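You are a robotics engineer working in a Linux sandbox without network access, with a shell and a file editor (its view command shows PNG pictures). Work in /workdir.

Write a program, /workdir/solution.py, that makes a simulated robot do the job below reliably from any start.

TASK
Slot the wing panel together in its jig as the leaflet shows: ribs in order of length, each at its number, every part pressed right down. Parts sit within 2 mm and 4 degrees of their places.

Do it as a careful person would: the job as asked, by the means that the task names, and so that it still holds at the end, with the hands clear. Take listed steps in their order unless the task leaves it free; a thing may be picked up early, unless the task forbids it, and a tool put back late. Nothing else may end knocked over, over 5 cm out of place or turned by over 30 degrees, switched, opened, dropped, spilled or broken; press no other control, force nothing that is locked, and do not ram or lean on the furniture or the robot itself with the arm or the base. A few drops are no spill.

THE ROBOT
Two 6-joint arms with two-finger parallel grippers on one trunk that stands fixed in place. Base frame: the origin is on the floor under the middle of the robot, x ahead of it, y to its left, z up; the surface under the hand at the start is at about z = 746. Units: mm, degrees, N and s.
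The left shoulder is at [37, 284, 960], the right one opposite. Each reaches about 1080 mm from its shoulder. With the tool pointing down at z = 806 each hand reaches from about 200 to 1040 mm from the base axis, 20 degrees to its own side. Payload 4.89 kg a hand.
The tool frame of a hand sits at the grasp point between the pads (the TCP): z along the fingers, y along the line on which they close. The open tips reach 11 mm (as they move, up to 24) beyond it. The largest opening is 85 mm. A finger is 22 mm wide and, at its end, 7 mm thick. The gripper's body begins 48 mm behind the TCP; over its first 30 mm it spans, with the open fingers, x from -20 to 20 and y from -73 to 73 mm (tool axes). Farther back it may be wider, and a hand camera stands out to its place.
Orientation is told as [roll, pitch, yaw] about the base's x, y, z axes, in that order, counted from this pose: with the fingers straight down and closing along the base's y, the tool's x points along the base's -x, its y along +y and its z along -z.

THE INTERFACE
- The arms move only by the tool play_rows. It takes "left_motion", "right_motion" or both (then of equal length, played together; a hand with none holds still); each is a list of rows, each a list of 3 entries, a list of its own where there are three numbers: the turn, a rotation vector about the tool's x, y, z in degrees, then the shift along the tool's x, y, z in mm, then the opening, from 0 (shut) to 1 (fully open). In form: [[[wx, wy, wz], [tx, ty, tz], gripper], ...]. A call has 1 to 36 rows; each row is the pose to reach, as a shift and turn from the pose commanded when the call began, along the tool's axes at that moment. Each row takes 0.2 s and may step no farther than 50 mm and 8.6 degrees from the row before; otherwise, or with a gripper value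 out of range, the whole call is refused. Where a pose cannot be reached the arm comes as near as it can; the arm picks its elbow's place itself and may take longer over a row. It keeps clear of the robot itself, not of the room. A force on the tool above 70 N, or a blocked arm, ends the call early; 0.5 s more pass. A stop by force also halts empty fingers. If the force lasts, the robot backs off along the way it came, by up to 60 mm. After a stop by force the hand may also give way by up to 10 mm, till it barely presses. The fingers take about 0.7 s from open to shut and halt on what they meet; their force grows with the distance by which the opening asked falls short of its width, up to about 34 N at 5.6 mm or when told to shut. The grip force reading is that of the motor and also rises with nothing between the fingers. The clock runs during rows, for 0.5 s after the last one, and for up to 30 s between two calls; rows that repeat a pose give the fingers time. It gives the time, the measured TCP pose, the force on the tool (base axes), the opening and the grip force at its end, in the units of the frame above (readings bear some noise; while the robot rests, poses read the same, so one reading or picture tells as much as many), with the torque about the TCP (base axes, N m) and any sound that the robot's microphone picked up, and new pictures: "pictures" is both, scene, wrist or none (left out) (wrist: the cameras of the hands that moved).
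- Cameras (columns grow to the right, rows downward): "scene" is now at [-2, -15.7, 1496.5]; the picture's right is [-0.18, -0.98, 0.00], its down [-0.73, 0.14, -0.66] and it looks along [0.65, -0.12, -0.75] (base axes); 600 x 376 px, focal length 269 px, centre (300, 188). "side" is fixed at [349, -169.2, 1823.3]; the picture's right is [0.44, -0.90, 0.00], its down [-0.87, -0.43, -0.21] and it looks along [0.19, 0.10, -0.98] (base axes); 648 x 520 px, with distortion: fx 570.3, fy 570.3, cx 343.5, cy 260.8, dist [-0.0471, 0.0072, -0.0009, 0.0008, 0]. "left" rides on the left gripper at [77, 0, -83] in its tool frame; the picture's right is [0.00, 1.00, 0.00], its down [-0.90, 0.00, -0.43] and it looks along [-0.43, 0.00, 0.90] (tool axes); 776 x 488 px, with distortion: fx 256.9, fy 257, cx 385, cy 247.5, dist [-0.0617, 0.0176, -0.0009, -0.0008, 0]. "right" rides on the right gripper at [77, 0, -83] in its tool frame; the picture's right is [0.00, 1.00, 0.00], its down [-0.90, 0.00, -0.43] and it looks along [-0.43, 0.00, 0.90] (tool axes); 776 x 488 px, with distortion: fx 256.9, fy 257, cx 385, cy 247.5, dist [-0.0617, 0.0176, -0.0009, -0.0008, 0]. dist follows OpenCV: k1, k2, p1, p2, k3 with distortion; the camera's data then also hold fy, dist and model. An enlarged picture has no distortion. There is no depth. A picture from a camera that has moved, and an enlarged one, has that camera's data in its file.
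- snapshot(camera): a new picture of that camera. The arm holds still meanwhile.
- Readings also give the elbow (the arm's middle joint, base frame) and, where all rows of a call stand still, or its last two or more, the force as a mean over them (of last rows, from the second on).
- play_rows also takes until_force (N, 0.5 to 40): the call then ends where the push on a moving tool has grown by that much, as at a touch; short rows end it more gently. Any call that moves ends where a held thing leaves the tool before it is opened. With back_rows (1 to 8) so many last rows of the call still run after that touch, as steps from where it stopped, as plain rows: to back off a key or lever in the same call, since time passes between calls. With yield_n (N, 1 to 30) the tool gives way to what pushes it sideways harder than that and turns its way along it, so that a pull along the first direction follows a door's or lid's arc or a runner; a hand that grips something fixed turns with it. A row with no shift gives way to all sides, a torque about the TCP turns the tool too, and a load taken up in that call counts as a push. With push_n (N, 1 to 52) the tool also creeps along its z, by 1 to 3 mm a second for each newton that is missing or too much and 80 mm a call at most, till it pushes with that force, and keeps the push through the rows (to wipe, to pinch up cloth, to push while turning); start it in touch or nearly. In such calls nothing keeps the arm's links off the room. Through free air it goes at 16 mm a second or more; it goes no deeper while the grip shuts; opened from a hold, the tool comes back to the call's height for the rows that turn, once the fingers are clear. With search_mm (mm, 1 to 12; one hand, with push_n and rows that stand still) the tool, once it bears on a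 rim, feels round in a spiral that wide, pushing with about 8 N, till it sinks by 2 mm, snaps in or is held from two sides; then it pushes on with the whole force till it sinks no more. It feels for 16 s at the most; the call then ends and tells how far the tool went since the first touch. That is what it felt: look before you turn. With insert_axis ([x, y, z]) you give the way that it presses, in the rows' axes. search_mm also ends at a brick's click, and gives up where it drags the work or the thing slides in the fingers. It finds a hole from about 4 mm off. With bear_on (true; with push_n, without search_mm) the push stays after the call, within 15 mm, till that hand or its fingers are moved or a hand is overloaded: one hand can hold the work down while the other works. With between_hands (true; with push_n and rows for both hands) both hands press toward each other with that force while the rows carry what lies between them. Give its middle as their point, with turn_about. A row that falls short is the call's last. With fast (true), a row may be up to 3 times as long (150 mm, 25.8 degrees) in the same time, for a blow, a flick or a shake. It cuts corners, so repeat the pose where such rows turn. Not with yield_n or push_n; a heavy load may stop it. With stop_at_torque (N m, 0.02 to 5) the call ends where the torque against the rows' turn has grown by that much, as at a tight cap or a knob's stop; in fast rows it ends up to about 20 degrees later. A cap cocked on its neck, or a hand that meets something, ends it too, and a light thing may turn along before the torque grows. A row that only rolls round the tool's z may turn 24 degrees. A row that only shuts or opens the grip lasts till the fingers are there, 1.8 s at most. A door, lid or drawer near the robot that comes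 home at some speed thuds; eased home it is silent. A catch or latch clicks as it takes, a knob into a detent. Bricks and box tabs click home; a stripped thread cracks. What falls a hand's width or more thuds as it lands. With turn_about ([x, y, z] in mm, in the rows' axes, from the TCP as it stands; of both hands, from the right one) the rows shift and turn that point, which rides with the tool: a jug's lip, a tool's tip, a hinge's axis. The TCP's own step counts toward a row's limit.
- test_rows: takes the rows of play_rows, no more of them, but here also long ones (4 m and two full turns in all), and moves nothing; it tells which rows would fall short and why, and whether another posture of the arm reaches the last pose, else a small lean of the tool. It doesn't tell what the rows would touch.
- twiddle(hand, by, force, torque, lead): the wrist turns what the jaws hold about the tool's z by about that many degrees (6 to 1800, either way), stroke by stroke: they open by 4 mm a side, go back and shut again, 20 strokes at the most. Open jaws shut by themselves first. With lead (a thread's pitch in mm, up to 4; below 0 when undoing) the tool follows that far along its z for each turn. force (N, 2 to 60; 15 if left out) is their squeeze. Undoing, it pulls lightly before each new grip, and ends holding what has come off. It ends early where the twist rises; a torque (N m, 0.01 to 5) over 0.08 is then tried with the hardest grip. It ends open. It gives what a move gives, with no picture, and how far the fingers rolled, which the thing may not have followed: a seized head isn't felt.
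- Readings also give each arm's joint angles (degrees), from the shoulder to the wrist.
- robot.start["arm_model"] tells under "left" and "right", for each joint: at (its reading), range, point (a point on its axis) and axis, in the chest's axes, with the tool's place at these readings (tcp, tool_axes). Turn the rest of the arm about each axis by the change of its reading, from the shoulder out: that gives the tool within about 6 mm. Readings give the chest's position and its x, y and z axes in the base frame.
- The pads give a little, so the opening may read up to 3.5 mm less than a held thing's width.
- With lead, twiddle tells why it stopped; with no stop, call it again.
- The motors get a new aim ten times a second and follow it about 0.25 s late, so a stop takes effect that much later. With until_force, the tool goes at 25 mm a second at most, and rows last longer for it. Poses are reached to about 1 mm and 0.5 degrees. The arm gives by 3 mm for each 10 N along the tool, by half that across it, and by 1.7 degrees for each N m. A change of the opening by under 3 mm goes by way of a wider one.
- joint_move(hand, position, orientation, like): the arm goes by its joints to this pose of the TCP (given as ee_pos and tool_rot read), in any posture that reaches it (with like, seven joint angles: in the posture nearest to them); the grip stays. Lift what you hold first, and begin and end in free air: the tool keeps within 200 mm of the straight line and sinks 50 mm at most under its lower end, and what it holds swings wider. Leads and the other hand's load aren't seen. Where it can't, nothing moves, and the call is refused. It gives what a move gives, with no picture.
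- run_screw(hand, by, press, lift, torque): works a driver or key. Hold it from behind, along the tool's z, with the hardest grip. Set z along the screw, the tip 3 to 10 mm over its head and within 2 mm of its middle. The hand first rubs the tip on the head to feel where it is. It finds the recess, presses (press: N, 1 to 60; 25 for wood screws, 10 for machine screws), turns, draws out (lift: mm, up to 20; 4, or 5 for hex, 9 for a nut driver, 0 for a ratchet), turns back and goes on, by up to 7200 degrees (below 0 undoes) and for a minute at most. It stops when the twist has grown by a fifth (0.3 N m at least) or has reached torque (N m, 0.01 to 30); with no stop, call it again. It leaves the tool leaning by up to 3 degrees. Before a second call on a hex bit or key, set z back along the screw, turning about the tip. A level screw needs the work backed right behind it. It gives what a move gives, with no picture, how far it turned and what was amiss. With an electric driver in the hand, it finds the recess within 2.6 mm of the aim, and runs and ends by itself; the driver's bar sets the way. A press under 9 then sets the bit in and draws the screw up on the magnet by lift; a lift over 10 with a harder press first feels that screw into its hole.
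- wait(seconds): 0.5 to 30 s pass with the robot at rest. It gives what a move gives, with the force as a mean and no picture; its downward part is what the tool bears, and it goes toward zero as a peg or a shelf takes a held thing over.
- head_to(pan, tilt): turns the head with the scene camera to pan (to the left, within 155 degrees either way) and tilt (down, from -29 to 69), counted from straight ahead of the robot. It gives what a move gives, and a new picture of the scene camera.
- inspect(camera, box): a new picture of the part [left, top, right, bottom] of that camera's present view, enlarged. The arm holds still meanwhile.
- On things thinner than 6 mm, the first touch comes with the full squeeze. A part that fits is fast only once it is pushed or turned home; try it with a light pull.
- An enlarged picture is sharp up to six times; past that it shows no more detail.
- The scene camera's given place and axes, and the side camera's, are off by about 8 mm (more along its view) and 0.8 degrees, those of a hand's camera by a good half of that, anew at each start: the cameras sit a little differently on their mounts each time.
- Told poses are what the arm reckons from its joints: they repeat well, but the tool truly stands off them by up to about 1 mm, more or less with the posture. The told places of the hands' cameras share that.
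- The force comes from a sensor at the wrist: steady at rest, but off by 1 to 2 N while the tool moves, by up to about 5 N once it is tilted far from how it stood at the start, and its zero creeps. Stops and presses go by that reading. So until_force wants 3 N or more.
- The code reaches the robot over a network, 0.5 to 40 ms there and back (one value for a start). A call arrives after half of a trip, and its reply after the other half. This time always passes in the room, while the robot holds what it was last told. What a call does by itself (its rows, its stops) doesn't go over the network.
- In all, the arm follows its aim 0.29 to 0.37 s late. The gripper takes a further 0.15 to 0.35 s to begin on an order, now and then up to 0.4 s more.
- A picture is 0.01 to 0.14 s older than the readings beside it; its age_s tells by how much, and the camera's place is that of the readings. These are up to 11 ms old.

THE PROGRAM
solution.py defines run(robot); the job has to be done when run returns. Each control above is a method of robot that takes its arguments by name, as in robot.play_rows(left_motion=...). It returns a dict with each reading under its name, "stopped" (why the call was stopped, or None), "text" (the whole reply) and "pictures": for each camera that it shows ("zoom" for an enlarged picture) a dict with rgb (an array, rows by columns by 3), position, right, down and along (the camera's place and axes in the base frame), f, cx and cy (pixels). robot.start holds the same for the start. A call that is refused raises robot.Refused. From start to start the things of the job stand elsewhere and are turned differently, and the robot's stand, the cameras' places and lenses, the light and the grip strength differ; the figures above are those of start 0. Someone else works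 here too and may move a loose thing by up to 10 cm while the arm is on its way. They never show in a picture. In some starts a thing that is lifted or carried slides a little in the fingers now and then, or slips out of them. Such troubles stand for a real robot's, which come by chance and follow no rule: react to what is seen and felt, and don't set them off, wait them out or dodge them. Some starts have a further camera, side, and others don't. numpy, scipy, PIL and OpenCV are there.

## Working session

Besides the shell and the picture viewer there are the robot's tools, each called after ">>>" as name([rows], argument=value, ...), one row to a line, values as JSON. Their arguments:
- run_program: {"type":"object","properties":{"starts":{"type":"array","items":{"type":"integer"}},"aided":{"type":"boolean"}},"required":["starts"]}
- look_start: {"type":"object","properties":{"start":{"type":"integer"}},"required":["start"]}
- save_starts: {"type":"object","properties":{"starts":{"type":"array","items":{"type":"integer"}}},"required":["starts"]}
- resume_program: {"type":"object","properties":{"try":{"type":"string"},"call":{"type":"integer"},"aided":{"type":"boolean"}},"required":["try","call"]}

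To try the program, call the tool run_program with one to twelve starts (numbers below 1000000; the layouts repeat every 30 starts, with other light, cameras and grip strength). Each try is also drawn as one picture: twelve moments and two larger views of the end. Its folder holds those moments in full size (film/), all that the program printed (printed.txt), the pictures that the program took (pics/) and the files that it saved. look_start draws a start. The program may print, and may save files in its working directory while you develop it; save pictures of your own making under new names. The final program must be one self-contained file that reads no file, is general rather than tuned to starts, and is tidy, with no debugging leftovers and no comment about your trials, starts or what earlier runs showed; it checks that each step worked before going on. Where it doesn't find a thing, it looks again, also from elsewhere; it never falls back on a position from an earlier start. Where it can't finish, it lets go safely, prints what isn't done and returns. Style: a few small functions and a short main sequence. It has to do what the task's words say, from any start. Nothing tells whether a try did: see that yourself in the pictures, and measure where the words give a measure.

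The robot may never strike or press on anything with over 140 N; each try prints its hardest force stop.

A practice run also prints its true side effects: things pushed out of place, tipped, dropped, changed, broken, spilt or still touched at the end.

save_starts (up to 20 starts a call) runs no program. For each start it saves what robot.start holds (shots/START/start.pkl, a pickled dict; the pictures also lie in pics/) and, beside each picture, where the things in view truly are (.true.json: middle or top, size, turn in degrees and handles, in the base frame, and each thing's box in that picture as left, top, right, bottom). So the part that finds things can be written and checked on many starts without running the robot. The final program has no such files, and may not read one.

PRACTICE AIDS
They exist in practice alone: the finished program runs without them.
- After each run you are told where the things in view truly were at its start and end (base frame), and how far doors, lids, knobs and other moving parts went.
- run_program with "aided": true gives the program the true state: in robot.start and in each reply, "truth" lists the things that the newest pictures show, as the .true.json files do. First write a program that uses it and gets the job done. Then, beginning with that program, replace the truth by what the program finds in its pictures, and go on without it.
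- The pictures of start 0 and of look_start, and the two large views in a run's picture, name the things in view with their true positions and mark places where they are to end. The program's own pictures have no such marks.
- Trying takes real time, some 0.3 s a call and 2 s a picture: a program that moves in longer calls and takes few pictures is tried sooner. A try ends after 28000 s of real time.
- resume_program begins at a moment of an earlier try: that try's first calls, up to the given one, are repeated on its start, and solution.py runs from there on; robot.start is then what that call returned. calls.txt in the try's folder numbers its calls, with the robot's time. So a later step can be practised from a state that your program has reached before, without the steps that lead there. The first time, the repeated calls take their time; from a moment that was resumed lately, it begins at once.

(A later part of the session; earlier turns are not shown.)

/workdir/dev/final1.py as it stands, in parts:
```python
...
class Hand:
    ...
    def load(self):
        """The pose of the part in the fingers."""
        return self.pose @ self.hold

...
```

View /workdir/runs/036_start83/film.png

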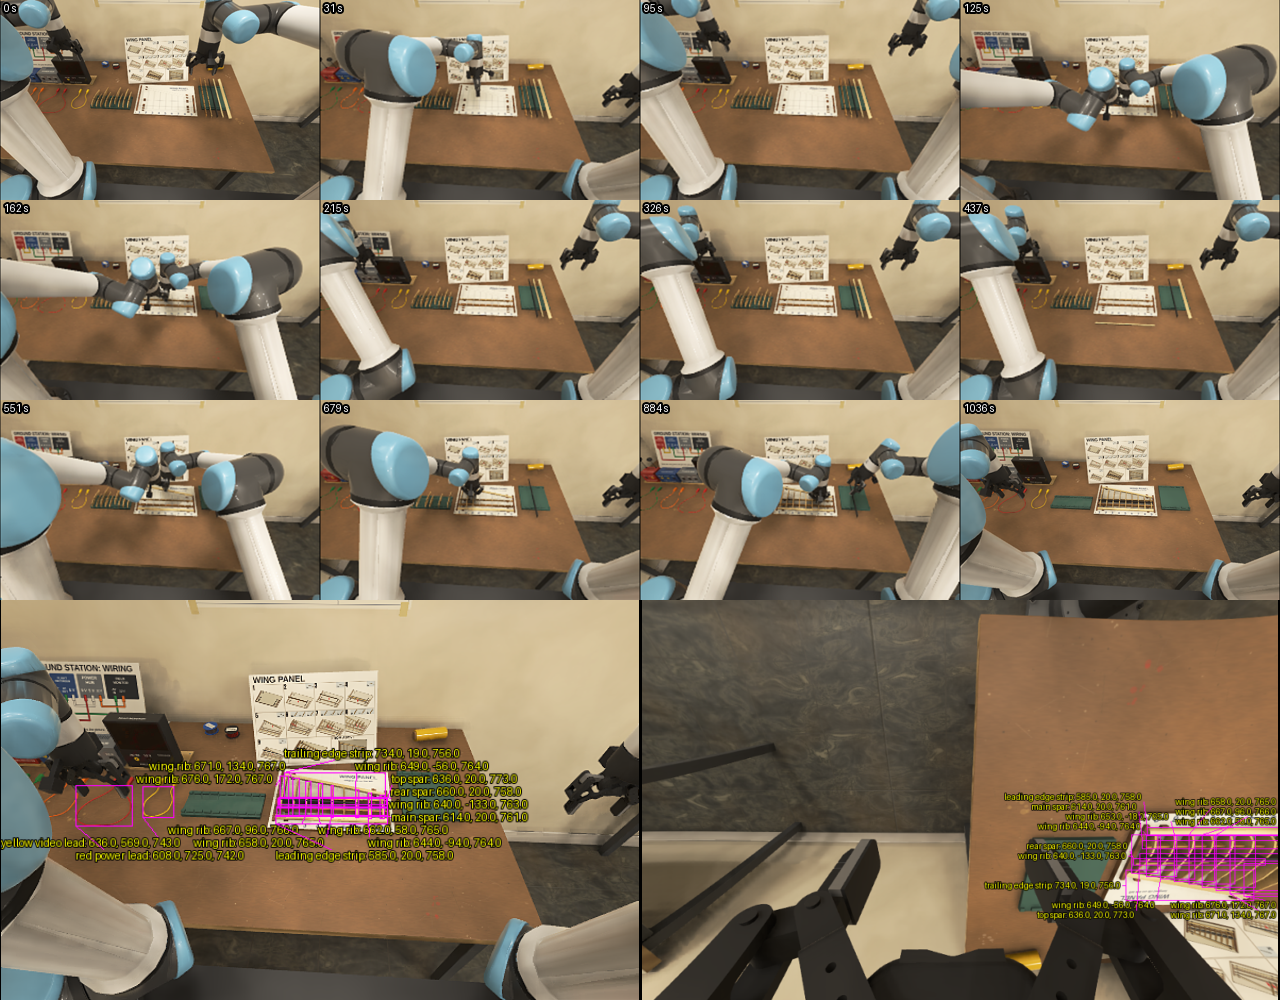

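```bash
cd /workdir/runs/036_start83; cat pics/001_right.json | head -c 700; echo; python - <<'EOF'
import json,glob,os
for f in sorted(glob.glob('pics/*.json'))[4:]:
    j=json.load(open(f)); print(os.path.basename(f)[:-5], [round(a) for a in j['position']], [round(a,2) for a in j['along']], round(j['f']), end=' | ')
    print()
EOF
```

```text
{"position": [620.1, -39.5, 1022.6], "right": [-0.0001, 1.0, 0.001], "down": [0.9033, -0.0004, 0.429], "along": [0.429, 0.001, -0.9033], "f": 256.9, "cx": 385.0, "cy": 247.5, "fy": 257.0, "dist": [-0.0617, 0.0176, -0.0009, -0.0008, 0], "model": "radial", "age_s": 0.032}
001_right [620, -40, 1023] [0.43, 0.0, -0.9] 257 | 
002_right [537, -34, 912] [0.71, 0.0, -0.7] 257 | 
003_right [677, -106, 939] [-0.35, 0.37, -0.86] 257 | 
005_right [586, -34, 960] [0.18, -0.0, -0.98] 257 | 
006_right [676, 37, 939] [-0.35, -0.38, -0.86] 257 | 
009_left [620, 60, 1023] [0.43, 0.0, -0.9] 257 | 
011_left [530, 70, 912] [0.71, -0.0, -0.7] 257 | 
012_left [671, -2, 938] [-0.35, 0.38, -0.85] 257 | 
014_left [578, 71, 960] [0.18, -0.0, -0.98] 257 | 
015_left [669, 142, 938] [-0.35, -0.38, -0.86] 257 | 
018_zoom [530, 18, 1154] [0.43, 0.0, -0.9] 367 | 
022_zoom [625, -129, 1155] [0.43, 0.0, -0.9] 367 | 
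025_zoom [534, -280, 1155] [0.43, 0.0, -0.9] 367 | 
027_zoom [623, -429, 1155] [0.43, 0.0, -0.9] 367 | 
030_zoom [621, 169, 1154] [0.43, 0.0, -0.9] 367 | 
032_zoom [531, 320, 1154] [0.43, 0.0, -0.9] 367 | 
034_zoom [620, 470, 1154] [0.43, 0.0, -0.9] 367 | 
037_zoom [621, 470, 1154] [0.43, 0.0, -0.9] 864 | 
039_zoom [624, -344, 1155] [0.43, -0.0, -0.9] 467 | 
041_zoom [621, 469, 1154] [0.43, 0.0, -0.9] 881 | 
044_zoom [623, -211, 1021] [0.43, 0.0, -0.9] 341 | 
045_right [634, -211, 883] [0.43, 0.0, -0.91] 257 | 
053_zoom [368, 87, 976] [0.78, -0.1, -0.62] 668 | 
054_zoom [613, -57, 874] [-0.0, 0.43, -0.9] 484 | 
063_zoom [368, 88, 976] [0.78, -0.11, -0.62] 685 | 
067_zoom [624, -242, 1021] [0.42, 0.0, -0.91] 348 | 
068_right [633, -243, 876] [0.43, 0.0, -0.9] 257 | 
076_zoom [414, 89, 978] [0.77, -0.11, -0.63] 678 | 
077_zoom [660, 97, 876] [-0.0, -0.43, -0.9] 484 | 
089_zoom [414, 89, 978] [0.77, -0.11, -0.63] 695 | 
093_zoom [754, 485, 1004] [0.15, 0.41, -0.9] 523 | 
095_zoom [752, 488, 1004] [0.15, 0.4, -0.91] 514 | 
096_left [712, 530, 988] [0.43, 0.17, -0.88] 257 | 
099_zoom [477, 60, 1118] [0.42, 0.0, -0.91] 367 | 
102_zoom [563, -89, 1114] [0.43, -0.0, -0.9] 367 | 
105_zoom [474, -240, 1114] [0.43, 0.01, -0.9] 367 | 
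107_zoom [564, -389, 1115] [0.43, 0.0, -0.9] 367 | 
109_zoom [559, 209, 1115] [0.43, -0.0, -0.9] 367 | 
111_zoom [471, 360, 1114] [0.43, -0.0, -0.9] 367 | 
113_zoom [562, 510, 1115] [0.43, -0.0, -0.9] 367 | 
116_zoom [737, 795, 1002] [-0.01, -0.46, -0.89] 350 | 
118_zoom [755, 797, 1018] [0.02, -0.45, -0.89] 373 | 
120_zoom [513, -18, 1123] [0.43, 0.0, -0.9] 367 | 
122_zoom [605, -169, 1125] [0.42, 0.0, -0.91] 367 | 
125_zoom [513, -319, 1126] [0.43, 0.0, -0.9] 367 | 
127_zoom [604, -469, 1125] [0.43, 0.0, -0.9] 367 | 
129_zoom [608, 129, 1124] [0.39, -0.01, -0.92] 367 | 
131_zoom [511, 279, 1126] [0.42, 0.0, -0.91] 367 | 
133_zoom [600, 429, 1125] [0.43, 0.01, -0.9] 367 | 
136_zoom [620, 469, 1154] [0.43, 0.0, -0.9] 872 | 
138_zoom [835, 598, 1015] [-0.03, 0.42, -0.91] 388 | 
140_zoom [797, 604, 1008] [-0.01, 0.42, -0.91] 377 | 
142_zoom [795, 587, 1006] [0.01, 0.44, -0.9] 367 | 
144_zoom [623, -131, 1156] [0.43, 0.0, -0.9] 367 | 
147_zoom [534, -279, 1155] [0.43, 0.0, -0.9] 367 | 
149_zoom [624, -429, 1155] [0.43, 0.0, -0.9] 367 | 
151_zoom [794, 580, 1006] [0.01, 0.45, -0.89] 367 | 
153_zoom [791, 578, 1004] [0.04, 0.47, -0.88] 367 | 
155_zoom [788, 575, 1007] [0.06, 0.48, -0.88] 367 | 
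158_zoom [624, -304, 1155] [0.43, 0.0, -0.9] 477 | 
160_zoom [786, 569, 1008] [0.07, 0.48, -0.88] 250 | 
162_zoom [783, 570, 1007] [0.1, 0.49, -0.87] 1042 | 
164_zoom [782, 562, 1008] [0.11, 0.5, -0.86] 367 | 
166_zoom [563, -89, 1115] [0.43, 0.0, -0.9] 367 | 
168_zoom [473, -239, 1115] [0.43, 0.0, -0.9] 367 | 
170_zoom [564, -389, 1115] [0.43, 0.0, -0.9] 367 | 
172_zoom [780, 555, 1009] [0.13, 0.5, -0.85] 367 | 
174_zoom [779, 555, 1008] [0.14, 0.52, -0.85] 367 | 
177_zoom [775, 556, 1008] [0.17, 0.51, -0.84] 367 | 
180_zoom [773, 552, 1009] [0.19, 0.52, -0.83] 248 | 
182_zoom [623, -362, 1020] [0.43, 0.0, -0.9] 349 | 
184_zoom [624, -252, 1020] [0.43, 0.0, -0.9] 345 | 
185_right [633, -307, 876] [0.42, 0.0, -0.91] 257 | 
191_zoom [771, 546, 1008] [0.21, 0.55, -0.81] 250 | 
192_zoom [586, 98, 874] [-0.0, -0.43, -0.9] 484 | 
200_zoom [771, 536, 1006] [0.21, 0.57, -0.8] 367 | 
202_zoom [562, -89, 1115] [0.43, 0.0, -0.9] 367 | 
204_zoom [474, -240, 1115] [0.43, 0.0, -0.9] 367 | 
206_zoom [565, -389, 1115] [0.43, -0.0, -0.9] 367 | 
209_zoom [768, 530, 1007] [0.24, 0.57, -0.79] 367 | 
211_zoom [767, 530, 1006] [0.25, 0.57, -0.78] 367 | 
213_zoom [762, 533, 1008] [0.3, 0.55, -0.78] 367 | 
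216_zoom [761, 532, 1010] [0.31, 0.55, -0.77] 715 | 
218_zoom [758, 535, 1011] [0.33, 0.54, -0.77] 835 | 
220_zoom [756, 536, 1011] [0.35, 0.54, -0.76] 994 | 
222_zoom [616, 474, 1158] [0.43, -0.01, -0.9] 1374 | 
224_zoom [621, 470, 1154] [0.43, 0.0, -0.9] 935 | 
226_zoom [620, 470, 1155] [0.43, 0.0, -0.9] 892 | 
228_zoom [620, 469, 1155] [0.43, 0.0, -0.9] 956 | 
230_zoom [620, 470, 1154] [0.43, 0.0, -0.9] 1360 | 
232_zoom [513, -19, 1125] [0.43, -0.0, -0.9] 367 | 
234_zoom [604, -169, 1124] [0.43, -0.0, -0.9] 367 | 
236_zoom [514, -319, 1124] [0.43, 0.0, -0.9] 367 | 
239_zoom [605, -469, 1126] [0.43, 0.0, -0.9] 367 | 
241_zoom [603, 129, 1124] [0.43, 0.0, -0.9] 367 | 
243_zoom [511, 280, 1125] [0.43, -0.0, -0.9] 367 | 
245_zoom [601, 429, 1125] [0.43, 0.01, -0.9] 367 | 
248_zoom [433, 106, 1008] [0.0, -0.43, -0.9] 348 | 
250_zoom [546, 108, 1008] [0.0, -0.43, -0.9] 344 | 
251_right [491, 98, 864] [-0.0, -0.43, -0.9] 257 | 
257_zoom [337, 90, 978] [0.77, -0.11, -0.63] 686 | 
258_zoom [584, -57, 874] [0.0, 0.43, -0.9] 484 | 
267_zoom [337, 91, 978] [0.77, -0.11, -0.63] 703 | 
270_zoom [624, -400, 1021] [0.43, 0.0, -0.9] 342 | 
272_zoom [624, -289, 1020] [0.43, 0.0, -0.9] 338 | 
273_right [634, -346, 873] [0.42, -0.0, -0.91] 257 | 
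280_zoom [488, 88, 976] [0.77, -0.1, -0.63] 647 | 
281_zoom [754, 96, 875] [-0.1, -0.42, -0.9] 484 | 
289_zoom [488, 88, 976] [0.77, -0.1, -0.62] 660 | 
292_zoom [584, 354, 941] [0.43, -0.0, -0.9] 522 | 
294_zoom [584, 464, 942] [0.43, -0.0, -0.9] 526 | 
295_left [555, 408, 893] [0.42, 0.0, -0.91] 257 | 
302_zoom [656, -101, 925] [-0.01, 0.77, -0.63] 1088 | 
303_zoom [558, 172, 889] [0.43, 0.0, -0.9] 499 | 
312_zoom [656, -102, 925] [-0.0, 0.77, -0.63] 1129 | 
315_zoom [584, 274, 942] [0.43, 0.0, -0.9] 545 | 
316_left [554, 273, 893] [0.42, -0.0, -0.91] 257 | 
323_zoom [655, -139, 925] [-0.0, 0.77, -0.64] 1126 | 
324_zoom [558, 133, 890] [0.43, 0.0, -0.9] 499 | 
332_zoom [655, -140, 925] [-0.0, 0.77, -0.64] 1177 | 
335_zoom [604, 329, 942] [0.43, -0.01, -0.9] 562 | 
336_left [574, 328, 892] [0.43, -0.01, -0.9] 257 | 
342_zoom [656, -177, 924] [-0.0, 0.77, -0.64] 1182 | 
343_zoom [557, 96, 890] [0.43, 0.0, -0.9] 499 | 
351_zoom [655, -178, 925] [-0.0, 0.77, -0.64] 1230 | 
355_zoom [784, 425, 919] [0.11, 0.49, -0.86] 810 | 
357_zoom [779, 425, 917] [0.06, 0.54, -0.84] 831 | 
358_left [786, 428, 900] [0.06, 0.65, -0.76] 257 | 
360_zoom [513, -20, 1125] [0.43, 0.0, -0.9] 367 | 
362_zoom [604, -169, 1125] [0.43, -0.0, -0.9] 367 | 
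364_zoom [514, -318, 1126] [0.43, -0.0, -0.9] 367 | 
366_zoom [605, -469, 1124] [0.43, 0.0, -0.9] 367 | 
368_zoom [599, 137, 1131] [0.43, -0.02, -0.9] 367 | 
370_zoom [512, 280, 1124] [0.43, -0.0, -0.9] 367 | 
372_zoom [601, 430, 1124] [0.43, -0.0, -0.9] 367 | 
375_zoom [780, 484, 967] [0.18, 0.48, -0.86] 751 | 
377_zoom [786, 481, 968] [0.12, 0.5, -0.86] 752 | 
379_zoom [526, 22, 1155] [0.44, -0.01, -0.9] 367 | 
382_zoom [623, -129, 1155] [0.43, 0.0, -0.9] 367 | 
384_zoom [534, -279, 1155] [0.43, -0.0, -0.9] 367 | 
386_zoom [624, -429, 1156] [0.43, -0.0, -0.9] 367 | 
388_zoom [621, 169, 1155] [0.43, -0.0, -0.9] 367 | 
390_zoom [530, 320, 1154] [0.43, 0.0, -0.9] 367 | 
392_zoom [621, 469, 1154] [0.43, 0.01, -0.9] 367 | 
394_zoom [584, 407, 941] [0.43, -0.0, -0.9] 579 | 
396_zoom [584, 518, 941] [0.43, 0.0, -0.9] 584 | 
397_left [555, 462, 892] [0.43, 0.0, -0.9] 257 | 
404_zoom [657, -215, 925] [-0.0, 0.77, -0.63] 1243 | 
405_zoom [556, 58, 889] [0.43, 0.0, -0.9] 499 | 
414_zoom [657, -215, 925] [-0.0, 0.77, -0.63] 1288 | 
417_zoom [584, 247, 941] [0.43, 0.0, -0.9] 610 | 
418_left [554, 246, 890] [0.42, 0.0, -0.91] 257 | 
425_zoom [655, -253, 924] [-0.0, 0.77, -0.64] 1310 | 
426_zoom [557, 19, 888] [0.43, 0.0, -0.9] 499 | 
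434_zoom [655, -254, 924] [-0.0, 0.77, -0.64] 1359 | 
437_zoom [584, 327, 941] [0.43, -0.0, -0.9] 627 | 
439_zoom [584, 437, 942] [0.42, -0.0, -0.91] 633 | 
440_left [556, 381, 889] [0.43, 0.0, -0.9] 257 | 
446_zoom [657, -292, 925] [-0.0, 0.78, -0.63] 1385 | 
447_zoom [559, -18, 890] [0.43, 0.0, -0.9] 499 | 
456_zoom [656, -292, 925] [-0.0, 0.78, -0.63] 1429 | 
459_zoom [584, 245, 943] [0.43, 0.0, -0.9] 661 | 
461_zoom [584, 356, 941] [0.43, -0.0, -0.9] 663 | 
462_left [554, 299, 888] [0.43, 0.0, -0.9] 257 | 
468_zoom [657, -329, 924] [-0.0, 0.77, -0.64] 1456 | 
469_zoom [559, -56, 890] [0.43, -0.0, -0.9] 499 | 
479_zoom [657, -330, 924] [-0.0, 0.77, -0.64] 1474 | 
482_zoom [584, 381, 941] [0.43, 0.0, -0.9] 691 | 
484_zoom [585, 491, 941] [0.43, -0.01, -0.9] 697 | 
485_left [554, 435, 887] [0.43, 0.0, -0.91] 257 | 
491_zoom [657, -369, 925] [-0.0, 0.77, -0.64] 1465 | 
492_zoom [559, -94, 889] [0.43, 0.0, -0.9] 499 | 
500_zoom [657, -369, 924] [0.0, 0.77, -0.64] 1474 | 
504_zoom [584, 300, 940] [0.43, -0.0, -0.9] 728 | 
506_zoom [584, 410, 941] [0.43, -0.0, -0.9] 734 | 
507_left [556, 354, 886] [0.42, 0.0, -0.91] 257 | 
513_zoom [657, -406, 925] [0.0, 0.77, -0.64] 1464 | 
514_zoom [557, -132, 889] [0.43, 0.0, -0.9] 499 | 
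523_zoom [656, -406, 925] [0.01, 0.77, -0.64] 1473 | 
526_zoom [604, -274, 1022] [0.43, 0.01, -0.9] 368 | 
527_right [614, -273, 880] [0.43, -0.0, -0.9] 257 | 
534_zoom [387, 89, 976] [0.77, -0.11, -0.62] 654 | 
535_zoom [636, 118, 896] [-0.01, -0.43, -0.9] 484 | 
543_zoom [387, 90, 976] [0.77, -0.11, -0.62] 683 | 
546_zoom [471, 59, 1114] [0.43, 0.01, -0.9] 367 | 
549_zoom [564, -90, 1118] [0.43, 0.0, -0.9] 367 | 
551_zoom [473, -239, 1114] [0.43, 0.0, -0.9] 367 | 
553_zoom [564, -390, 1115] [0.43, -0.0, -0.9] 367 | 
555_zoom [560, 209, 1114] [0.43, -0.0, -0.9] 367 | 
557_zoom [470, 360, 1114] [0.43, -0.0, -0.9] 367 | 
559_zoom [560, 510, 1114] [0.43, 0.0, -0.9] 367 | 
```

```bash
cd /workdir/runs/036_start83; awk '{printf "%s:%s%s ", $1,$2,($4=="inspect"?"i":"")}' calls.txt | fold -w 220; grep -v "play_rows$\|inspect$" calls.txt | head
```

```text
1:2.3 2:4.0 3:8.2 4:12.5 5:16.7 6:21.3 7:24.7 8:26.4 9:30.6 10:34.9 11:39.1 12:44.0 13:44.0i 14:47.9 15:51.5 16:51.5i 17:53.7 18:53.7i 19:56.1 20:56.1i 21:59.6 22:59.6i 23:61.8 24:61.8i 25:64.0 26:64.1i 27:95.5 28:95.5i 
29:98.2 30:98.2i 31:100.0 32:100.0i 33:103.1 34:103.1i 35:105.0 36:106.9 37:108.5 38:109.9 39:113.9 40:117.3 41:117.4i 42:117.4i 43:118.8 44:119.8 45:120.8 46:123.2 47:124.6 48:126.5 49:127.7 50:127.7i 51:131.3 52:134.9 
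53:134.9i 54:136.9 55:138.5 56:140.1 57:141.6 58:145.6 59:149.0 60:149.0i 61:149.0i 62:150.4 63:151.4 64:152.4 65:154.6 66:161.8 67:162.8 68:163.8 69:165.2 70:167.1 71:168.3 72:168.3i 73:172.4 74:176.9 75:176.9i 76:178.1
 77:178.2i 78:181.3 79:186.8 80:186.8i 81:190.2 82:194.6 83:194.6i 84:196.9 85:196.9i 86:199.1 87:199.1i 88:202.3 89:202.4i 90:204.6 91:204.6i 92:206.8 93:206.8i 94:214.9 95:214.9i 96:216.2 97:216.2i 98:221.0 99:221.0i 1
00:224.1 101:224.1i 102:226.5 103:226.5i 104:228.7 105:228.7i 106:233.2 107:233.2i 108:235.4 109:235.4i 110:237.7 111:237.7i 112:256.1 113:256.1i 114:260.8 115:260.8i 116:262.1 117:262.1i 118:264.7 119:264.8i 120:268.6 1
21:268.6i 122:270.9 123:270.9i 124:273.1 125:273.1i 126:274.3 127:274.3i 128:275.8 129:275.8i 130:277.1 131:277.1i 132:309.1 133:309.2i 134:311.0 135:311.0i 136:312.6 137:312.6i 138:314.4 139:314.5i 140:316.9 141:316.9i 
142:319.1 143:319.1i 144:322.2 145:322.2i 146:323.4 147:323.4i 148:324.9 149:324.9i 150:326.5 151:326.5i 152:358.0 153:358.0i 154:359.9 155:359.9i 156:361.7 157:361.7i 158:364.9 159:366.5 160:367.9 161:369.4 162:373.4 16
3:374.5 164:374.5i 165:374.6i 166:381.0 167:383.1 168:384.5 169:385.8 170:390.0 171:391.5 172:391.5i 173:396.1 174:396.1i 175:398.4 176:398.4i 177:400.6 178:400.6i 179:402.1 180:402.1i 181:403.7 182:403.7i 183:405.4 184:
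405.4i 185:436.6 186:436.7i 187:438.1 188:438.1i 189:439.6 190:439.6i 191:442.8 192:442.8i 193:444.5 194:444.5i 195:446.2 196:446.3i 197:448.0 198:448.0i 199:449.8 200:449.8i 201:453.3 202:453.3i 203:455.5 204:455.5i 205
:457.7 206:457.8i 207:460.0 208:460.0i 209:463.0 210:463.1i 211:465.3 212:465.3i 213:467.5 214:467.5i 215:487.6 216:487.6i 217:489.4 218:489.4i 219:492.9 220:494.5 221:495.9 222:497.5 223:503.6 224:506.8 225:506.8i 226:5
06.8i 227:508.9 228:509.9 229:511.9 230:522.2 231:523.6 232:525.4 233:526.6 234:526.6i 235:530.1 236:533.8 237:533.8i 238:535.6 239:535.6i 240:538.2 241:539.7 242:541.1 243:542.5 244:547.1 245:550.5 246:550.5i 247:550.6i
 248:552.1 249:553.1 250:554.1 251:556.5 252:557.9 253:559.8 254:561.0 255:561.0i 256:565.3 257:568.1 258:568.1i 259:570.0 260:570.0i 261:572.1 262:574.2 263:575.8 264:577.2 265:579.8 266:584.8 267:584.8i 268:584.8i 269:
586.0 270:587.0 271:588.1 272:590.1 273:596.1 274:597.5 275:599.4 276:600.6 277:600.6i 278:604.7 279:606.5 280:606.5i 281:608.6 282:610.7 283:612.3 284:613.7 285:615.9 286:619.9 287:619.9i 288:620.0i 289:621.2 290:623.1 
291:640.9 292:642.3 293:643.9 294:645.1 295:645.2i 296:649.3 297:651.7 298:651.7i 299:653.2 300:655.2 301:656.6 302:658.0 303:660.7 304:664.7 305:664.7i 306:664.7i 307:665.9 308:666.9 309:667.9 310:670.4 311:671.8 312:67
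3.4 313:674.6 314:674.6i 315:678.7 316:682.2 317:682.2i 318:683.5 319:683.5i 320:685.0 321:689.0 322:689.0i 323:691.2 324:691.2i 325:693.5 326:693.5i 327:695.7 328:695.7i 329:699.4 330:699.4i 331:701.6 332:701.6i 333:703
.8 334:703.8i 335:716.2 336:716.2i 337:717.5 338:717.5i 339:722.5 340:722.5i 341:726.3 342:729.4 343:729.4i 344:731.6 345:731.6i 346:733.8 347:733.9i 348:737.3 349:737.3i 350:739.5 351:739.5i 352:741.8 353:741.8i 354:751
.8 355:751.8i 356:753.6 357:753.7i 358:756.6 359:758.4 360:759.8 361:761.2 362:764.9 363:768.9 364:768.9i 365:768.9i 366:770.1 367:771.1 368:772.1 369:774.2 370:780.8 371:782.2 372:783.9 373:785.1 374:785.1i 375:789.2 37
6:791.4 377:791.5i 378:793.5 379:795.4 380:796.8 381:798.2 382:800.8 383:804.8 384:804.8i 385:804.9i 386:806.1 387:807.1 388:808.1 389:810.5 390:812.0 391:813.8 392:815.0 393:815.0i 394:819.2 395:822.0 396:822.0i 397:823
.8 398:823.8i 399:826.1 400:828.0 401:829.4 402:830.8 403:834.2 404:838.2 405:838.2i 406:838.2i 407:839.4 408:840.5 409:841.5 410:843.9 411:845.3 412:847.1 413:848.4 414:848.4i 415:852.5 416:855.1 417:855.1i 418:856.9 41
9:857.0i 420:859.2 421:861.0 422:862.4 423:863.9 424:867.1 425:871.1 426:871.1i 427:871.1i 428:872.3 429:873.3 430:874.3 431:876.2 432:884.0 433:885.4 434:887.2 435:888.4 436:888.5i 437:892.6 438:896.0 439:896.0i 440:897
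.8 441:897.8i 442:900.0 443:901.9 444:903.3 445:904.7 446:908.9 447:913.0 448:913.0i 449:913.0i 450:914.2 451:916.1 452:922.4 453:924.8 454:926.2 455:927.9 456:929.1 457:929.1i 458:933.2 459:936.5 460:936.5i 461:938.3 46
2:938.3i 463:940.5 464:942.1 465:943.7 466:945.1 467:949.1 468:953.2 469:953.2i 470:953.2i 471:954.4 472:955.4 473:956.4 474:958.4 475:962.5 476:964.0 477:965.8 478:967.0 479:967.0i 480:971.7 481:975.9 482:976.0i 483:977
.8 484:979.5 485:981.1 486:982.5 487:986.5 488:990.9 489:990.9i 490:991.0i 491:992.1 492:993.2 493:994.2 494:996.4 495:997.8 496:999.8 497:1001.0 498:1001.1i 499:1005.4 500:1007.6 501:1007.6i 502:1011.0 503:1015.4 504:10
15.4i 505:1017.6 506:1017.7i 507:1019.9 508:1019.9i 509:1023.1 510:1023.1i 511:1025.4 512:1025.4i 513:1027.6 514:1027.6i 515:1033.9 516:1036.1 
```

```bash
cd /workdir; python - <<'EOF'
import cv2,numpy as np,glob
def mont(fs,out,w=620,cols=3):
    ims=[]
    for f in fs:
        im=cv2.imread(f); im=cv2.resize(im,(w,int(w*488/776)),interpolation=cv2.INTER_AREA); cv2.putText(im,f.split('/')[-1],(5,20),0,.6,(0,0,255),2); ims.append(im)
    while len(ims)%cols: ims.append(0*ims[0])
    cv2.imwrite(out,np.vstack([np.hstack(ims[i:i+cols]) for i in range(0,len(ims),cols)]))
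P='runs/036_start83/pics/'
mont([P+n+'.png' for n in '025_zoom 032_zoom 034_zoom 037_zoom 039_zoom 041_zoom 093_zoom 096_left 136_zoom'.split()],'pics/s.png')
P='runs/036_start74/pics/'
fs=sorted(glob.glob(P+'*.png'))[4:]; print([f[-12:] for f in fs[:14]])
mont(fs[:9],'pics/s2.png')
EOF
```

```text
['01_right.png', '02_right.png', '03_right.png', '05_right.png', '06_right.png', '009_left.png', '011_left.png', '012_left.png', '014_left.png', '015_left.png', '017_left.png', '018_left.png', '020_left.png', '021_left.png']
```

View /workdir/pics/s.png

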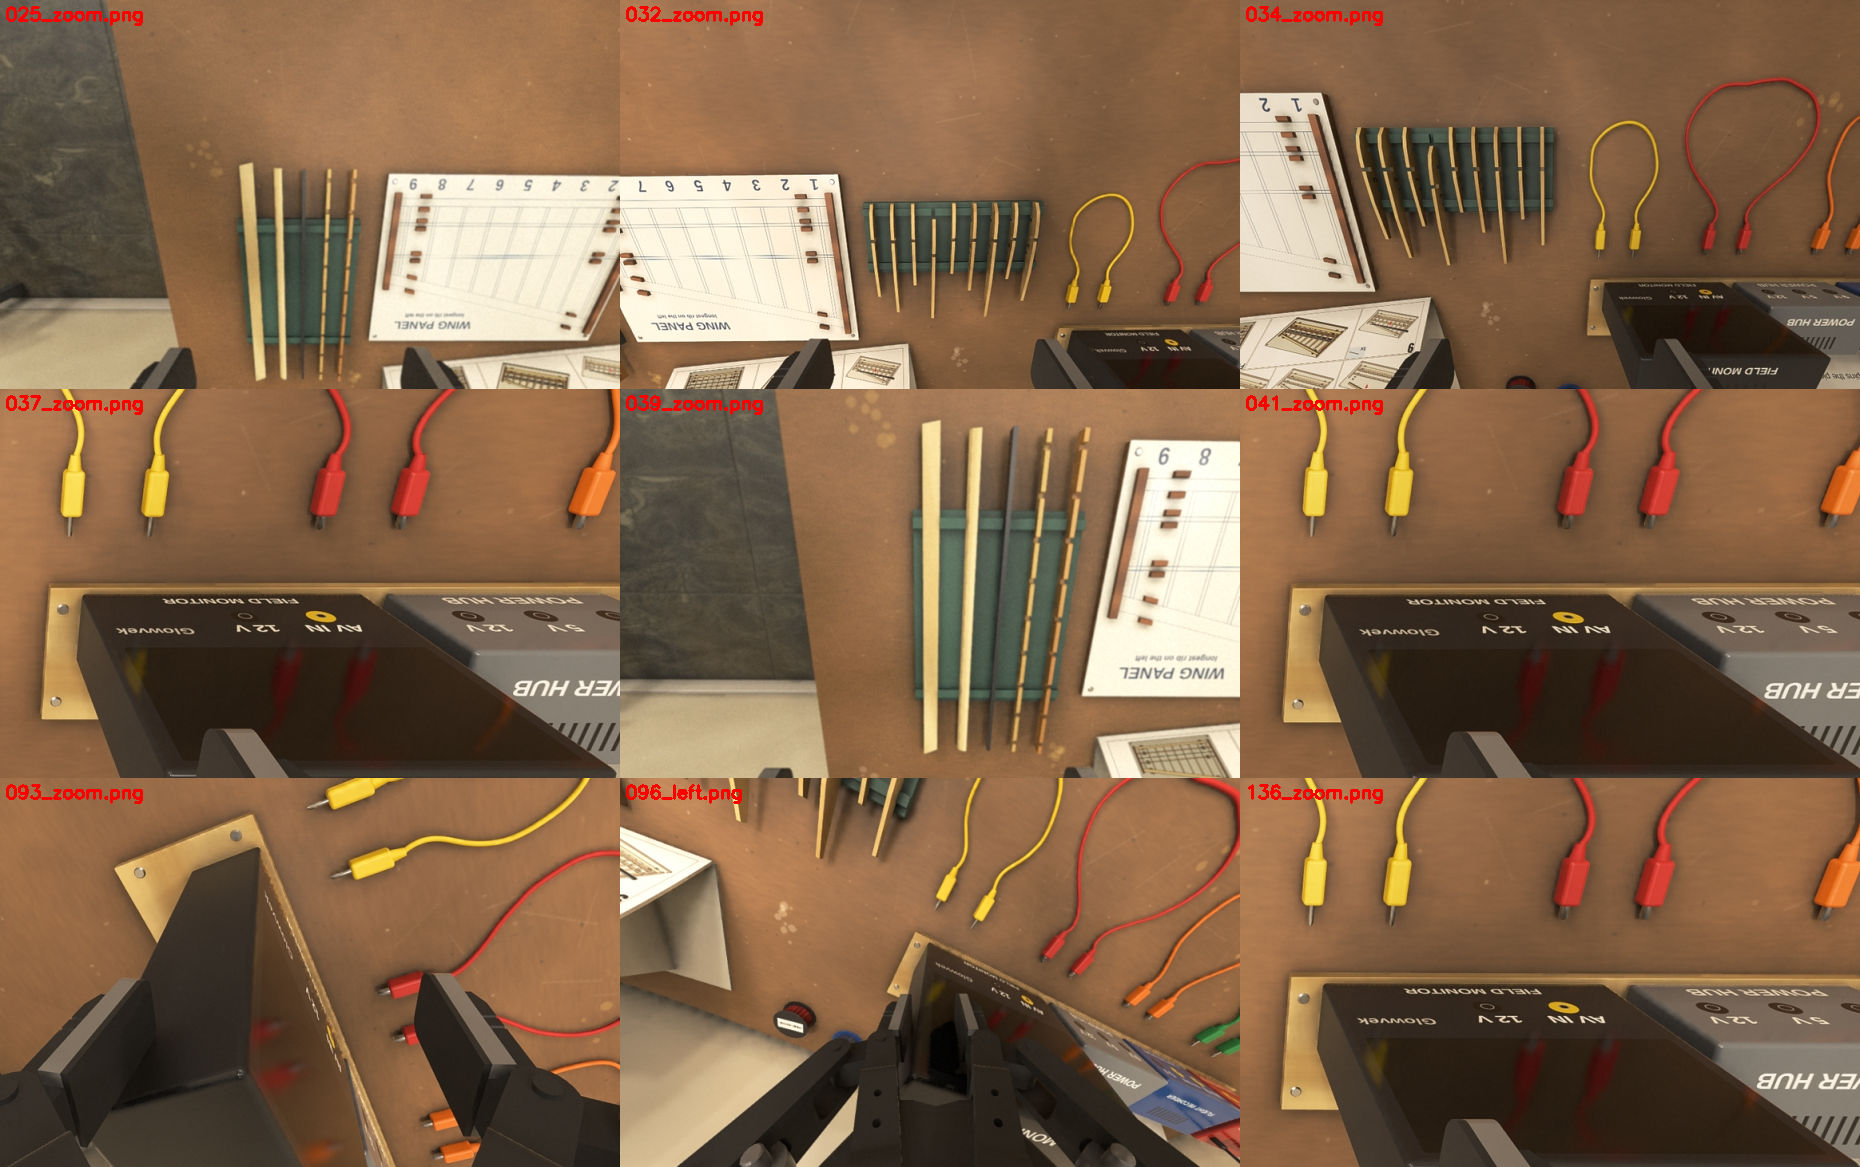

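View /workdir/pics/s2.png

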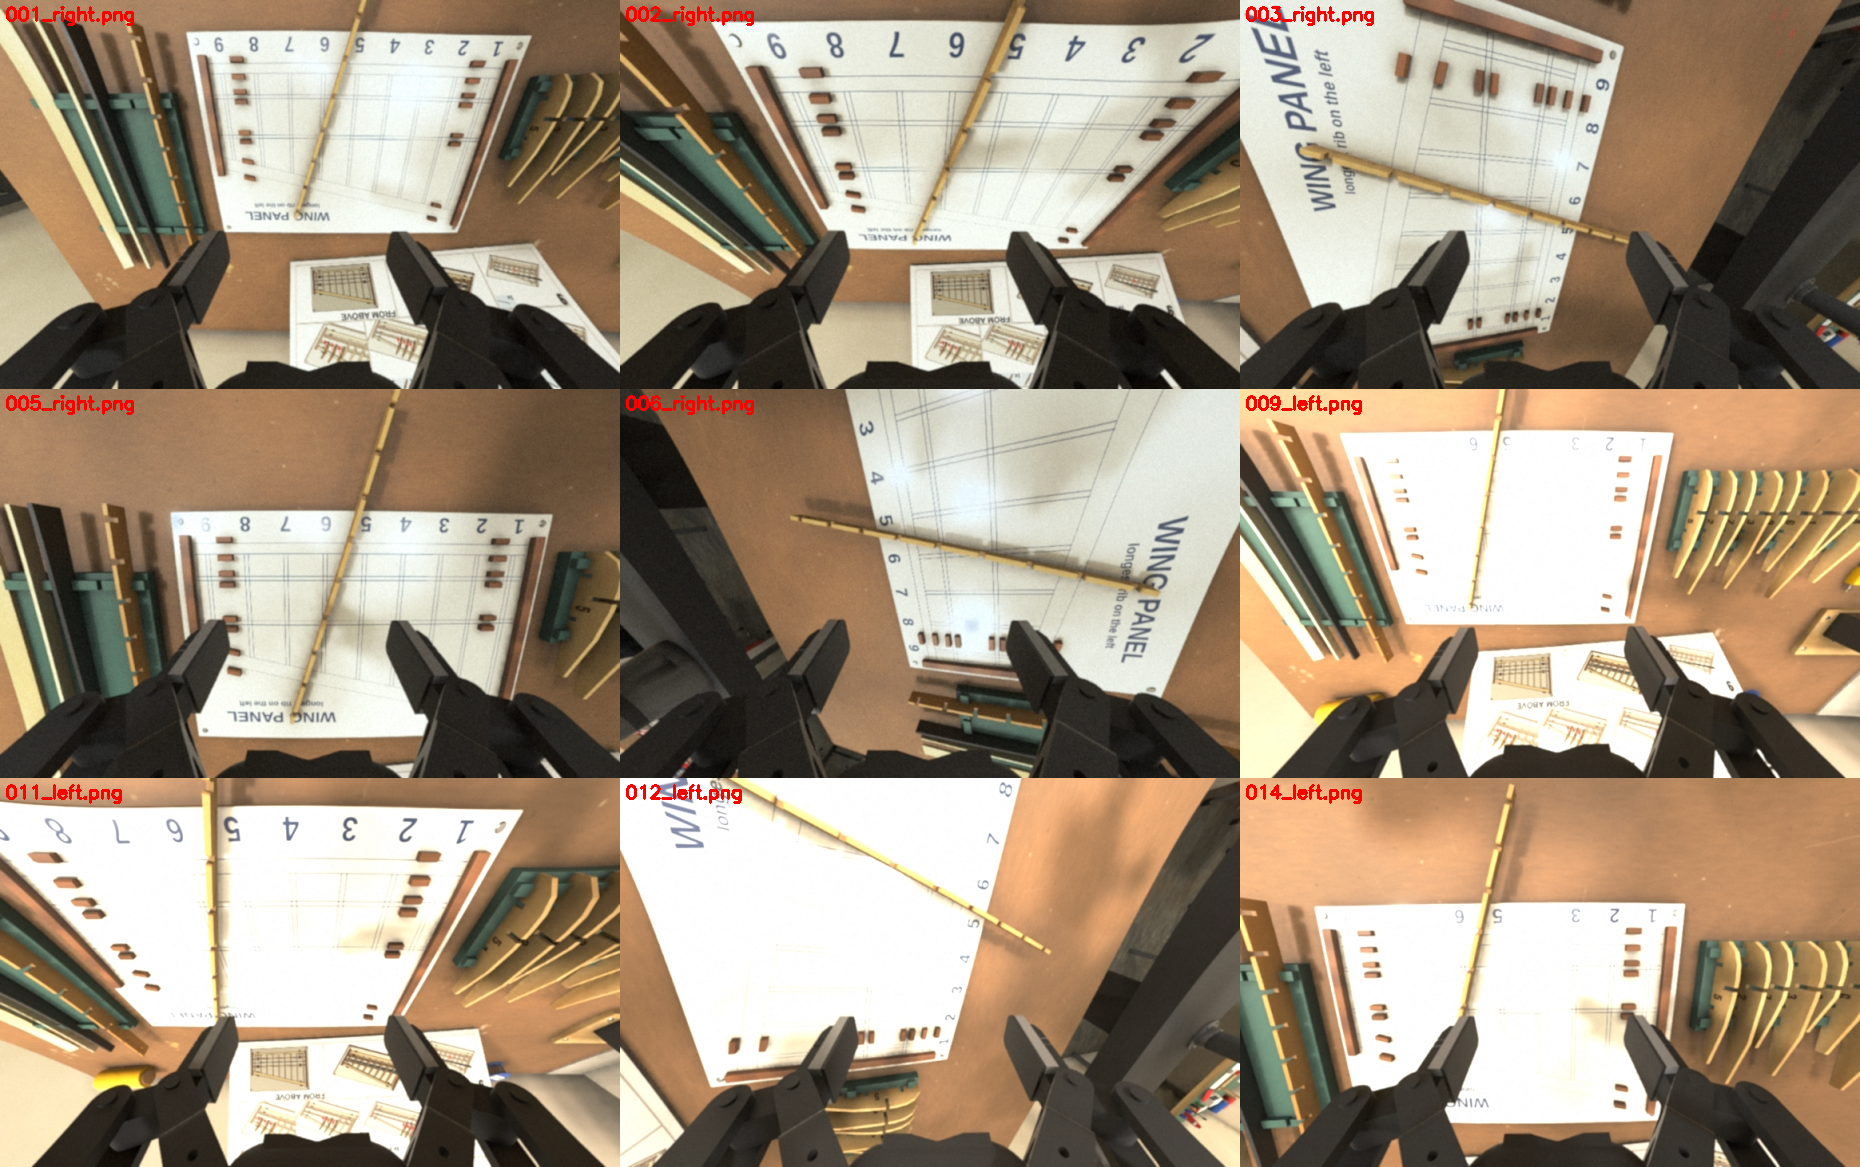

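>>> save_starts(starts=[200,201,202,203,204,205,206,207,208,209,210,211,212,213,214,215,216,217,218,219])

```text
shots/200: start.pkl, pics/000_scene.true.json, pics/000_right.true.json, pics/000_left.true.json, pics/000_side.true.json
shots/201: start.pkl, pics/000_scene.true.json, pics/000_right.true.json, pics/000_left.true.json, pics/000_side.true.json
shots/202: start.pkl, pics/000_scene.true.json, pics/000_right.true.json, pics/000_left.true.json, pics/000_side.true.json
shots/203: start.pkl, pics/000_scene.true.json, pics/000_right.true.json, pics/000_left.true.json, pics/000_side.true.json
shots/204: start.pkl, pics/000_scene.true.json, pics/000_right.true.json, pics/000_left.true.json, pics/000_side.true.json
shots/205: start.pkl, pics/000_scene.true.json, pics/000_right.true.json, pics/000_left.true.json, pics/000_side.true.json
shots/206: start.pkl, pics/000_scene.true.json, pics/000_right.true.json, pics/000_left.true.json, pics/000_side.true.json
shots/207: start.pkl, pics/000_scene.true.json, pics/000_right.true.json, pics/000_left.true.json, pics/000_side.true.json
shots/208: start.pkl, pics/000_scene.true.json, pics/000_right.true.json, pics/000_left.true.json, pics/000_side.true.json
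shots/209: start.pkl, pics/000_scene.true.json, pics/000_right.true.json, pics/000_left.true.json, pics/000_side.true.json
shots/210: start.pkl, pics/000_scene.true.json, pics/000_right.true.json, pics/000_left.true.json, pics/000_side.true.json
shots/211: start.pkl, pics/000_scene.true.json, pics/000_right.true.json, pics/000_left.true.json, pics/000_side.true.json
shots/212: start.pkl, pics/000_scene.true.json, pics/000_right.true.json, pics/000_left.true.json, pics/000_side.true.json
shots/213: start.pkl, pics/000_scene.true.json, pics/000_right.true.json, pics/000_left.true.json, pics/000_side.true.json
shots/214: start.pkl, pics/000_scene.true.json, pics/000_right.true.json, pics/000_left.true.json, pics/000_side.true.json
shots/215: start.pkl, pics/000_scene.true.json, pics/000_right.true.json, pics/000_left.true.json, pics/000_side.true.json
shots/216: start.pkl, pics/000_scene.true.json, pics/000_right.true.json, pics/000_left.true.json, pics/000_side.true.json
shots/217: start.pkl, pics/000_scene.true.json, pics/000_right.true.json, pics/000_left.true.json, pics/000_side.true.json
shots/218: start.pkl, pics/000_scene.true.json, pics/000_right.true.json, pics/000_left.true.json, pics/000_side.true.json
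shots/219: start.pkl, pics/000_scene.true.json, pics/000_right.true.json, pics/000_left.true.json, pics/000_side.true.json
```

>>> save_starts(starts=[220,221,222,223,224,225,226,227,228,229,230,231,232,233,234,235,236,237,238,239])

```text
shots/220: start.pkl, pics/000_scene.true.json, pics/000_right.true.json, pics/000_left.true.json, pics/000_side.true.json
shots/221: start.pkl, pics/000_scene.true.json, pics/000_right.true.json, pics/000_left.true.json, pics/000_side.true.json
shots/222: start.pkl, pics/000_scene.true.json, pics/000_right.true.json, pics/000_left.true.json, pics/000_side.true.json
shots/223: start.pkl, pics/000_scene.true.json, pics/000_right.true.json, pics/000_left.true.json, pics/000_side.true.json
shots/224: start.pkl, pics/000_scene.true.json, pics/000_right.true.json, pics/000_left.true.json, pics/000_side.true.json
shots/225: start.pkl, pics/000_scene.true.json, pics/000_right.true.json, pics/000_left.true.json, pics/000_side.true.json
shots/226: start.pkl, pics/000_scene.true.json, pics/000_right.true.json, pics/000_left.true.json, pics/000_side.true.json
shots/227: start.pkl, pics/000_scene.true.json, pics/000_right.true.json, pics/000_left.true.json, pics/000_side.true.json
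shots/228: start.pkl, pics/000_scene.true.json, pics/000_right.true.json, pics/000_left.true.json, pics/000_side.true.json
shots/229: start.pkl, pics/000_scene.true.json, pics/000_right.true.json, pics/000_left.true.json, pics/000_side.true.json
shots/230: start.pkl, pics/000_scene.true.json, pics/000_right.true.json, pics/000_left.true.json, pics/000_side.true.json
shots/231: start.pkl, pics/000_scene.true.json, pics/000_right.true.json, pics/000_left.true.json, pics/000_side.true.json
shots/232: start.pkl, pics/000_scene.true.json, pics/000_right.true.json, pics/000_left.true.json, pics/000_side.true.json
shots/233: start.pkl, pics/000_scene.true.json, pics/000_right.true.json, pics/000_left.true.json, pics/000_side.true.json
shots/234: start.pkl, pics/000_scene.true.json, pics/000_right.true.json, pics/000_left.true.json, pics/000_side.true.json
shots/235: start.pkl, pics/000_scene.true.json, pics/000_right.true.json, pics/000_left.true.json, pics/000_side.true.json
shots/236: start.pkl, pics/000_scene.true.json, pics/000_right.true.json, pics/000_left.true.json, pics/000_side.true.json
shots/237: start.pkl, pics/000_scene.true.json, pics/000_right.true.json, pics/000_left.true.json, pics/000_side.true.json
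shots/238: start.pkl, pics/000_scene.true.json, pics/000_right.true.json, pics/000_left.true.json, pics/000_side.true.json
shots/239: start.pkl, pics/000_scene.true.json, pics/000_right.true.json, pics/000_left.true.json, pics/000_side.true.json
```

>>> save_starts(starts=[240,241,242,243,244,245,246,247,248,249,250,251,252,253,254,255,256,257,258,259])

```text
shots/240: start.pkl, pics/000_scene.true.json, pics/000_right.true.json, pics/000_left.true.json, pics/000_side.true.json
shots/241: start.pkl, pics/000_scene.true.json, pics/000_right.true.json, pics/000_left.true.json, pics/000_side.true.json
shots/242: start.pkl, pics/000_scene.true.json, pics/000_right.true.json, pics/000_left.true.json, pics/000_side.true.json
shots/243: start.pkl, pics/000_scene.true.json, pics/000_right.true.json, pics/000_left.true.json, pics/000_side.true.json
shots/244: start.pkl, pics/000_scene.true.json, pics/000_right.true.json, pics/000_left.true.json, pics/000_side.true.json
shots/245: start.pkl, pics/000_scene.true.json, pics/000_right.true.json, pics/000_left.true.json, pics/000_side.true.json
shots/246: start.pkl, pics/000_scene.true.json, pics/000_right.true.json, pics/000_left.true.json, pics/000_side.true.json
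shots/247: start.pkl, pics/000_scene.true.json, pics/000_right.true.json, pics/000_left.true.json, pics/000_side.true.json
shots/248: start.pkl, pics/000_scene.true.json, pics/000_right.true.json, pics/000_left.true.json, pics/000_side.true.json
shots/249: start.pkl, pics/000_scene.true.json, pics/000_right.true.json, pics/000_left.true.json, pics/000_side.true.json
shots/250: start.pkl, pics/000_scene.true.json, pics/000_right.true.json, pics/000_left.true.json, pics/000_side.true.json
shots/251: start.pkl, pics/000_scene.true.json, pics/000_right.true.json, pics/000_left.true.json, pics/000_side.true.json
shots/252: start.pkl, pics/000_scene.true.json, pics/000_right.true.json, pics/000_left.true.json, pics/000_side.true.json
shots/253: start.pkl, pics/000_scene.true.json, pics/000_right.true.json, pics/000_left.true.json, pics/000_side.true.json
shots/254: start.pkl, pics/000_scene.true.json, pics/000_right.true.json, pics/000_left.true.json, pics/000_side.true.json
shots/255: start.pkl, pics/000_scene.true.json, pics/000_right.true.json, pics/000_left.true.json, pics/000_side.true.json
shots/256: start.pkl, pics/000_scene.true.json, pics/000_right.true.json, pics/000_left.true.json, pics/000_side.true.json
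shots/257: start.pkl, pics/000_scene.true.json, pics/000_right.true.json, pics/000_left.true.json, pics/000_side.true.json
shots/258: start.pkl, pics/000_scene.true.json, pics/000_right.true.json, pics/000_left.true.json, pics/000_side.true.json
shots/259: start.pkl, pics/000_scene.true.json, pics/000_right.true.json, pics/000_left.true.json, pics/000_side.true.json
```

>>> save_starts(starts=[260,261,262,263,264,265,266,267,268,269,270,271,272,273,274,275,276,277,74,83])

```text
shots/260: start.pkl, pics/000_scene.true.json, pics/000_right.true.json, pics/000_left.true.json, pics/000_side.true.json
shots/261: start.pkl, pics/000_scene.true.json, pics/000_right.true.json, pics/000_left.true.json, pics/000_side.true.json
shots/262: start.pkl, pics/000_scene.true.json, pics/000_right.true.json, pics/000_left.true.json, pics/000_side.true.json
shots/263: start.pkl, pics/000_scene.true.json, pics/000_right.true.json, pics/000_left.true.json, pics/000_side.true.json
shots/264: start.pkl, pics/000_scene.true.json, pics/000_right.true.json, pics/000_left.true.json, pics/000_side.true.json
shots/265: start.pkl, pics/000_scene.true.json, pics/000_right.true.json, pics/000_left.true.json, pics/000_side.true.json
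shots/266: start.pkl, pics/000_scene.true.json, pics/000_right.true.json, pics/000_left.true.json, pics/000_side.true.json
shots/267: start.pkl, pics/000_scene.true.json, pics/000_right.true.json, pics/000_left.true.json, pics/000_side.true.json
shots/268: start.pkl, pics/000_scene.true.json, pics/000_right.true.json, pics/000_left.true.json, pics/000_side.true.json
shots/269: start.pkl, pics/000_scene.true.json, pics/000_right.true.json, pics/000_left.true.json, pics/000_side.true.json
shots/270: start.pkl, pics/000_scene.true.json, pics/000_right.true.json, pics/000_left.true.json, pics/000_side.true.json
shots/271: start.pkl, pics/000_scene.true.json, pics/000_right.true.json, pics/000_left.true.json, pics/000_side.true.json
shots/272: start.pkl, pics/000_scene.true.json, pics/000_right.true.json, pics/000_left.true.json, pics/000_side.true.json
shots/273: start.pkl, pics/000_scene.true.json, pics/000_right.true.json, pics/000_left.true.json, pics/000_side.true.json
shots/274: start.pkl, pics/000_scene.true.json, pics/000_right.true.json, pics/000_left.true.json, pics/000_side.true.json
shots/275: start.pkl, pics/000_scene.true.json, pics/000_right.true.json, pics/000_left.true.json, pics/000_side.true.json
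shots/276: start.pkl, pics/000_scene.true.json, pics/000_right.true.json, pics/000_left.true.json, pics/000_side.true.json
shots/277: start.pkl, pics/000_scene.true.json, pics/000_right.true.json, pics/000_left.true.json, pics/000_side.true.json
shots/74: start.pkl, pics/000_scene.true.json, pics/000_right.true.json, pics/000_left.true.json, pics/000_side.true.json
shots/83: start.pkl, pics/000_scene.true.json, pics/000_right.true.json, pics/000_left.true.json, pics/000_side.true.json
```

```bash
cd /workdir
python - <<'EOF'
import cv2,numpy as np,glob
ids=list(range(200,278))+[74,83]
for side in ('left','right'):
    ims=[]
    for i in ids:
        im=cv2.imread(f'shots/{i}/pics/000_{side}.png')[:400]; im=cv2.resize(im,(194,100),interpolation=cv2.INTER_AREA); cv2.putText(im,str(i),(2,12),0,.45,(0,0,255),1); ims.append(im)
    cv2.imwrite(f'pics/{side}.png',np.vstack([np.hstack(ims[i:i+8]) for i in range(0,80,8)]))
EOF
```

```text
(no output)
```

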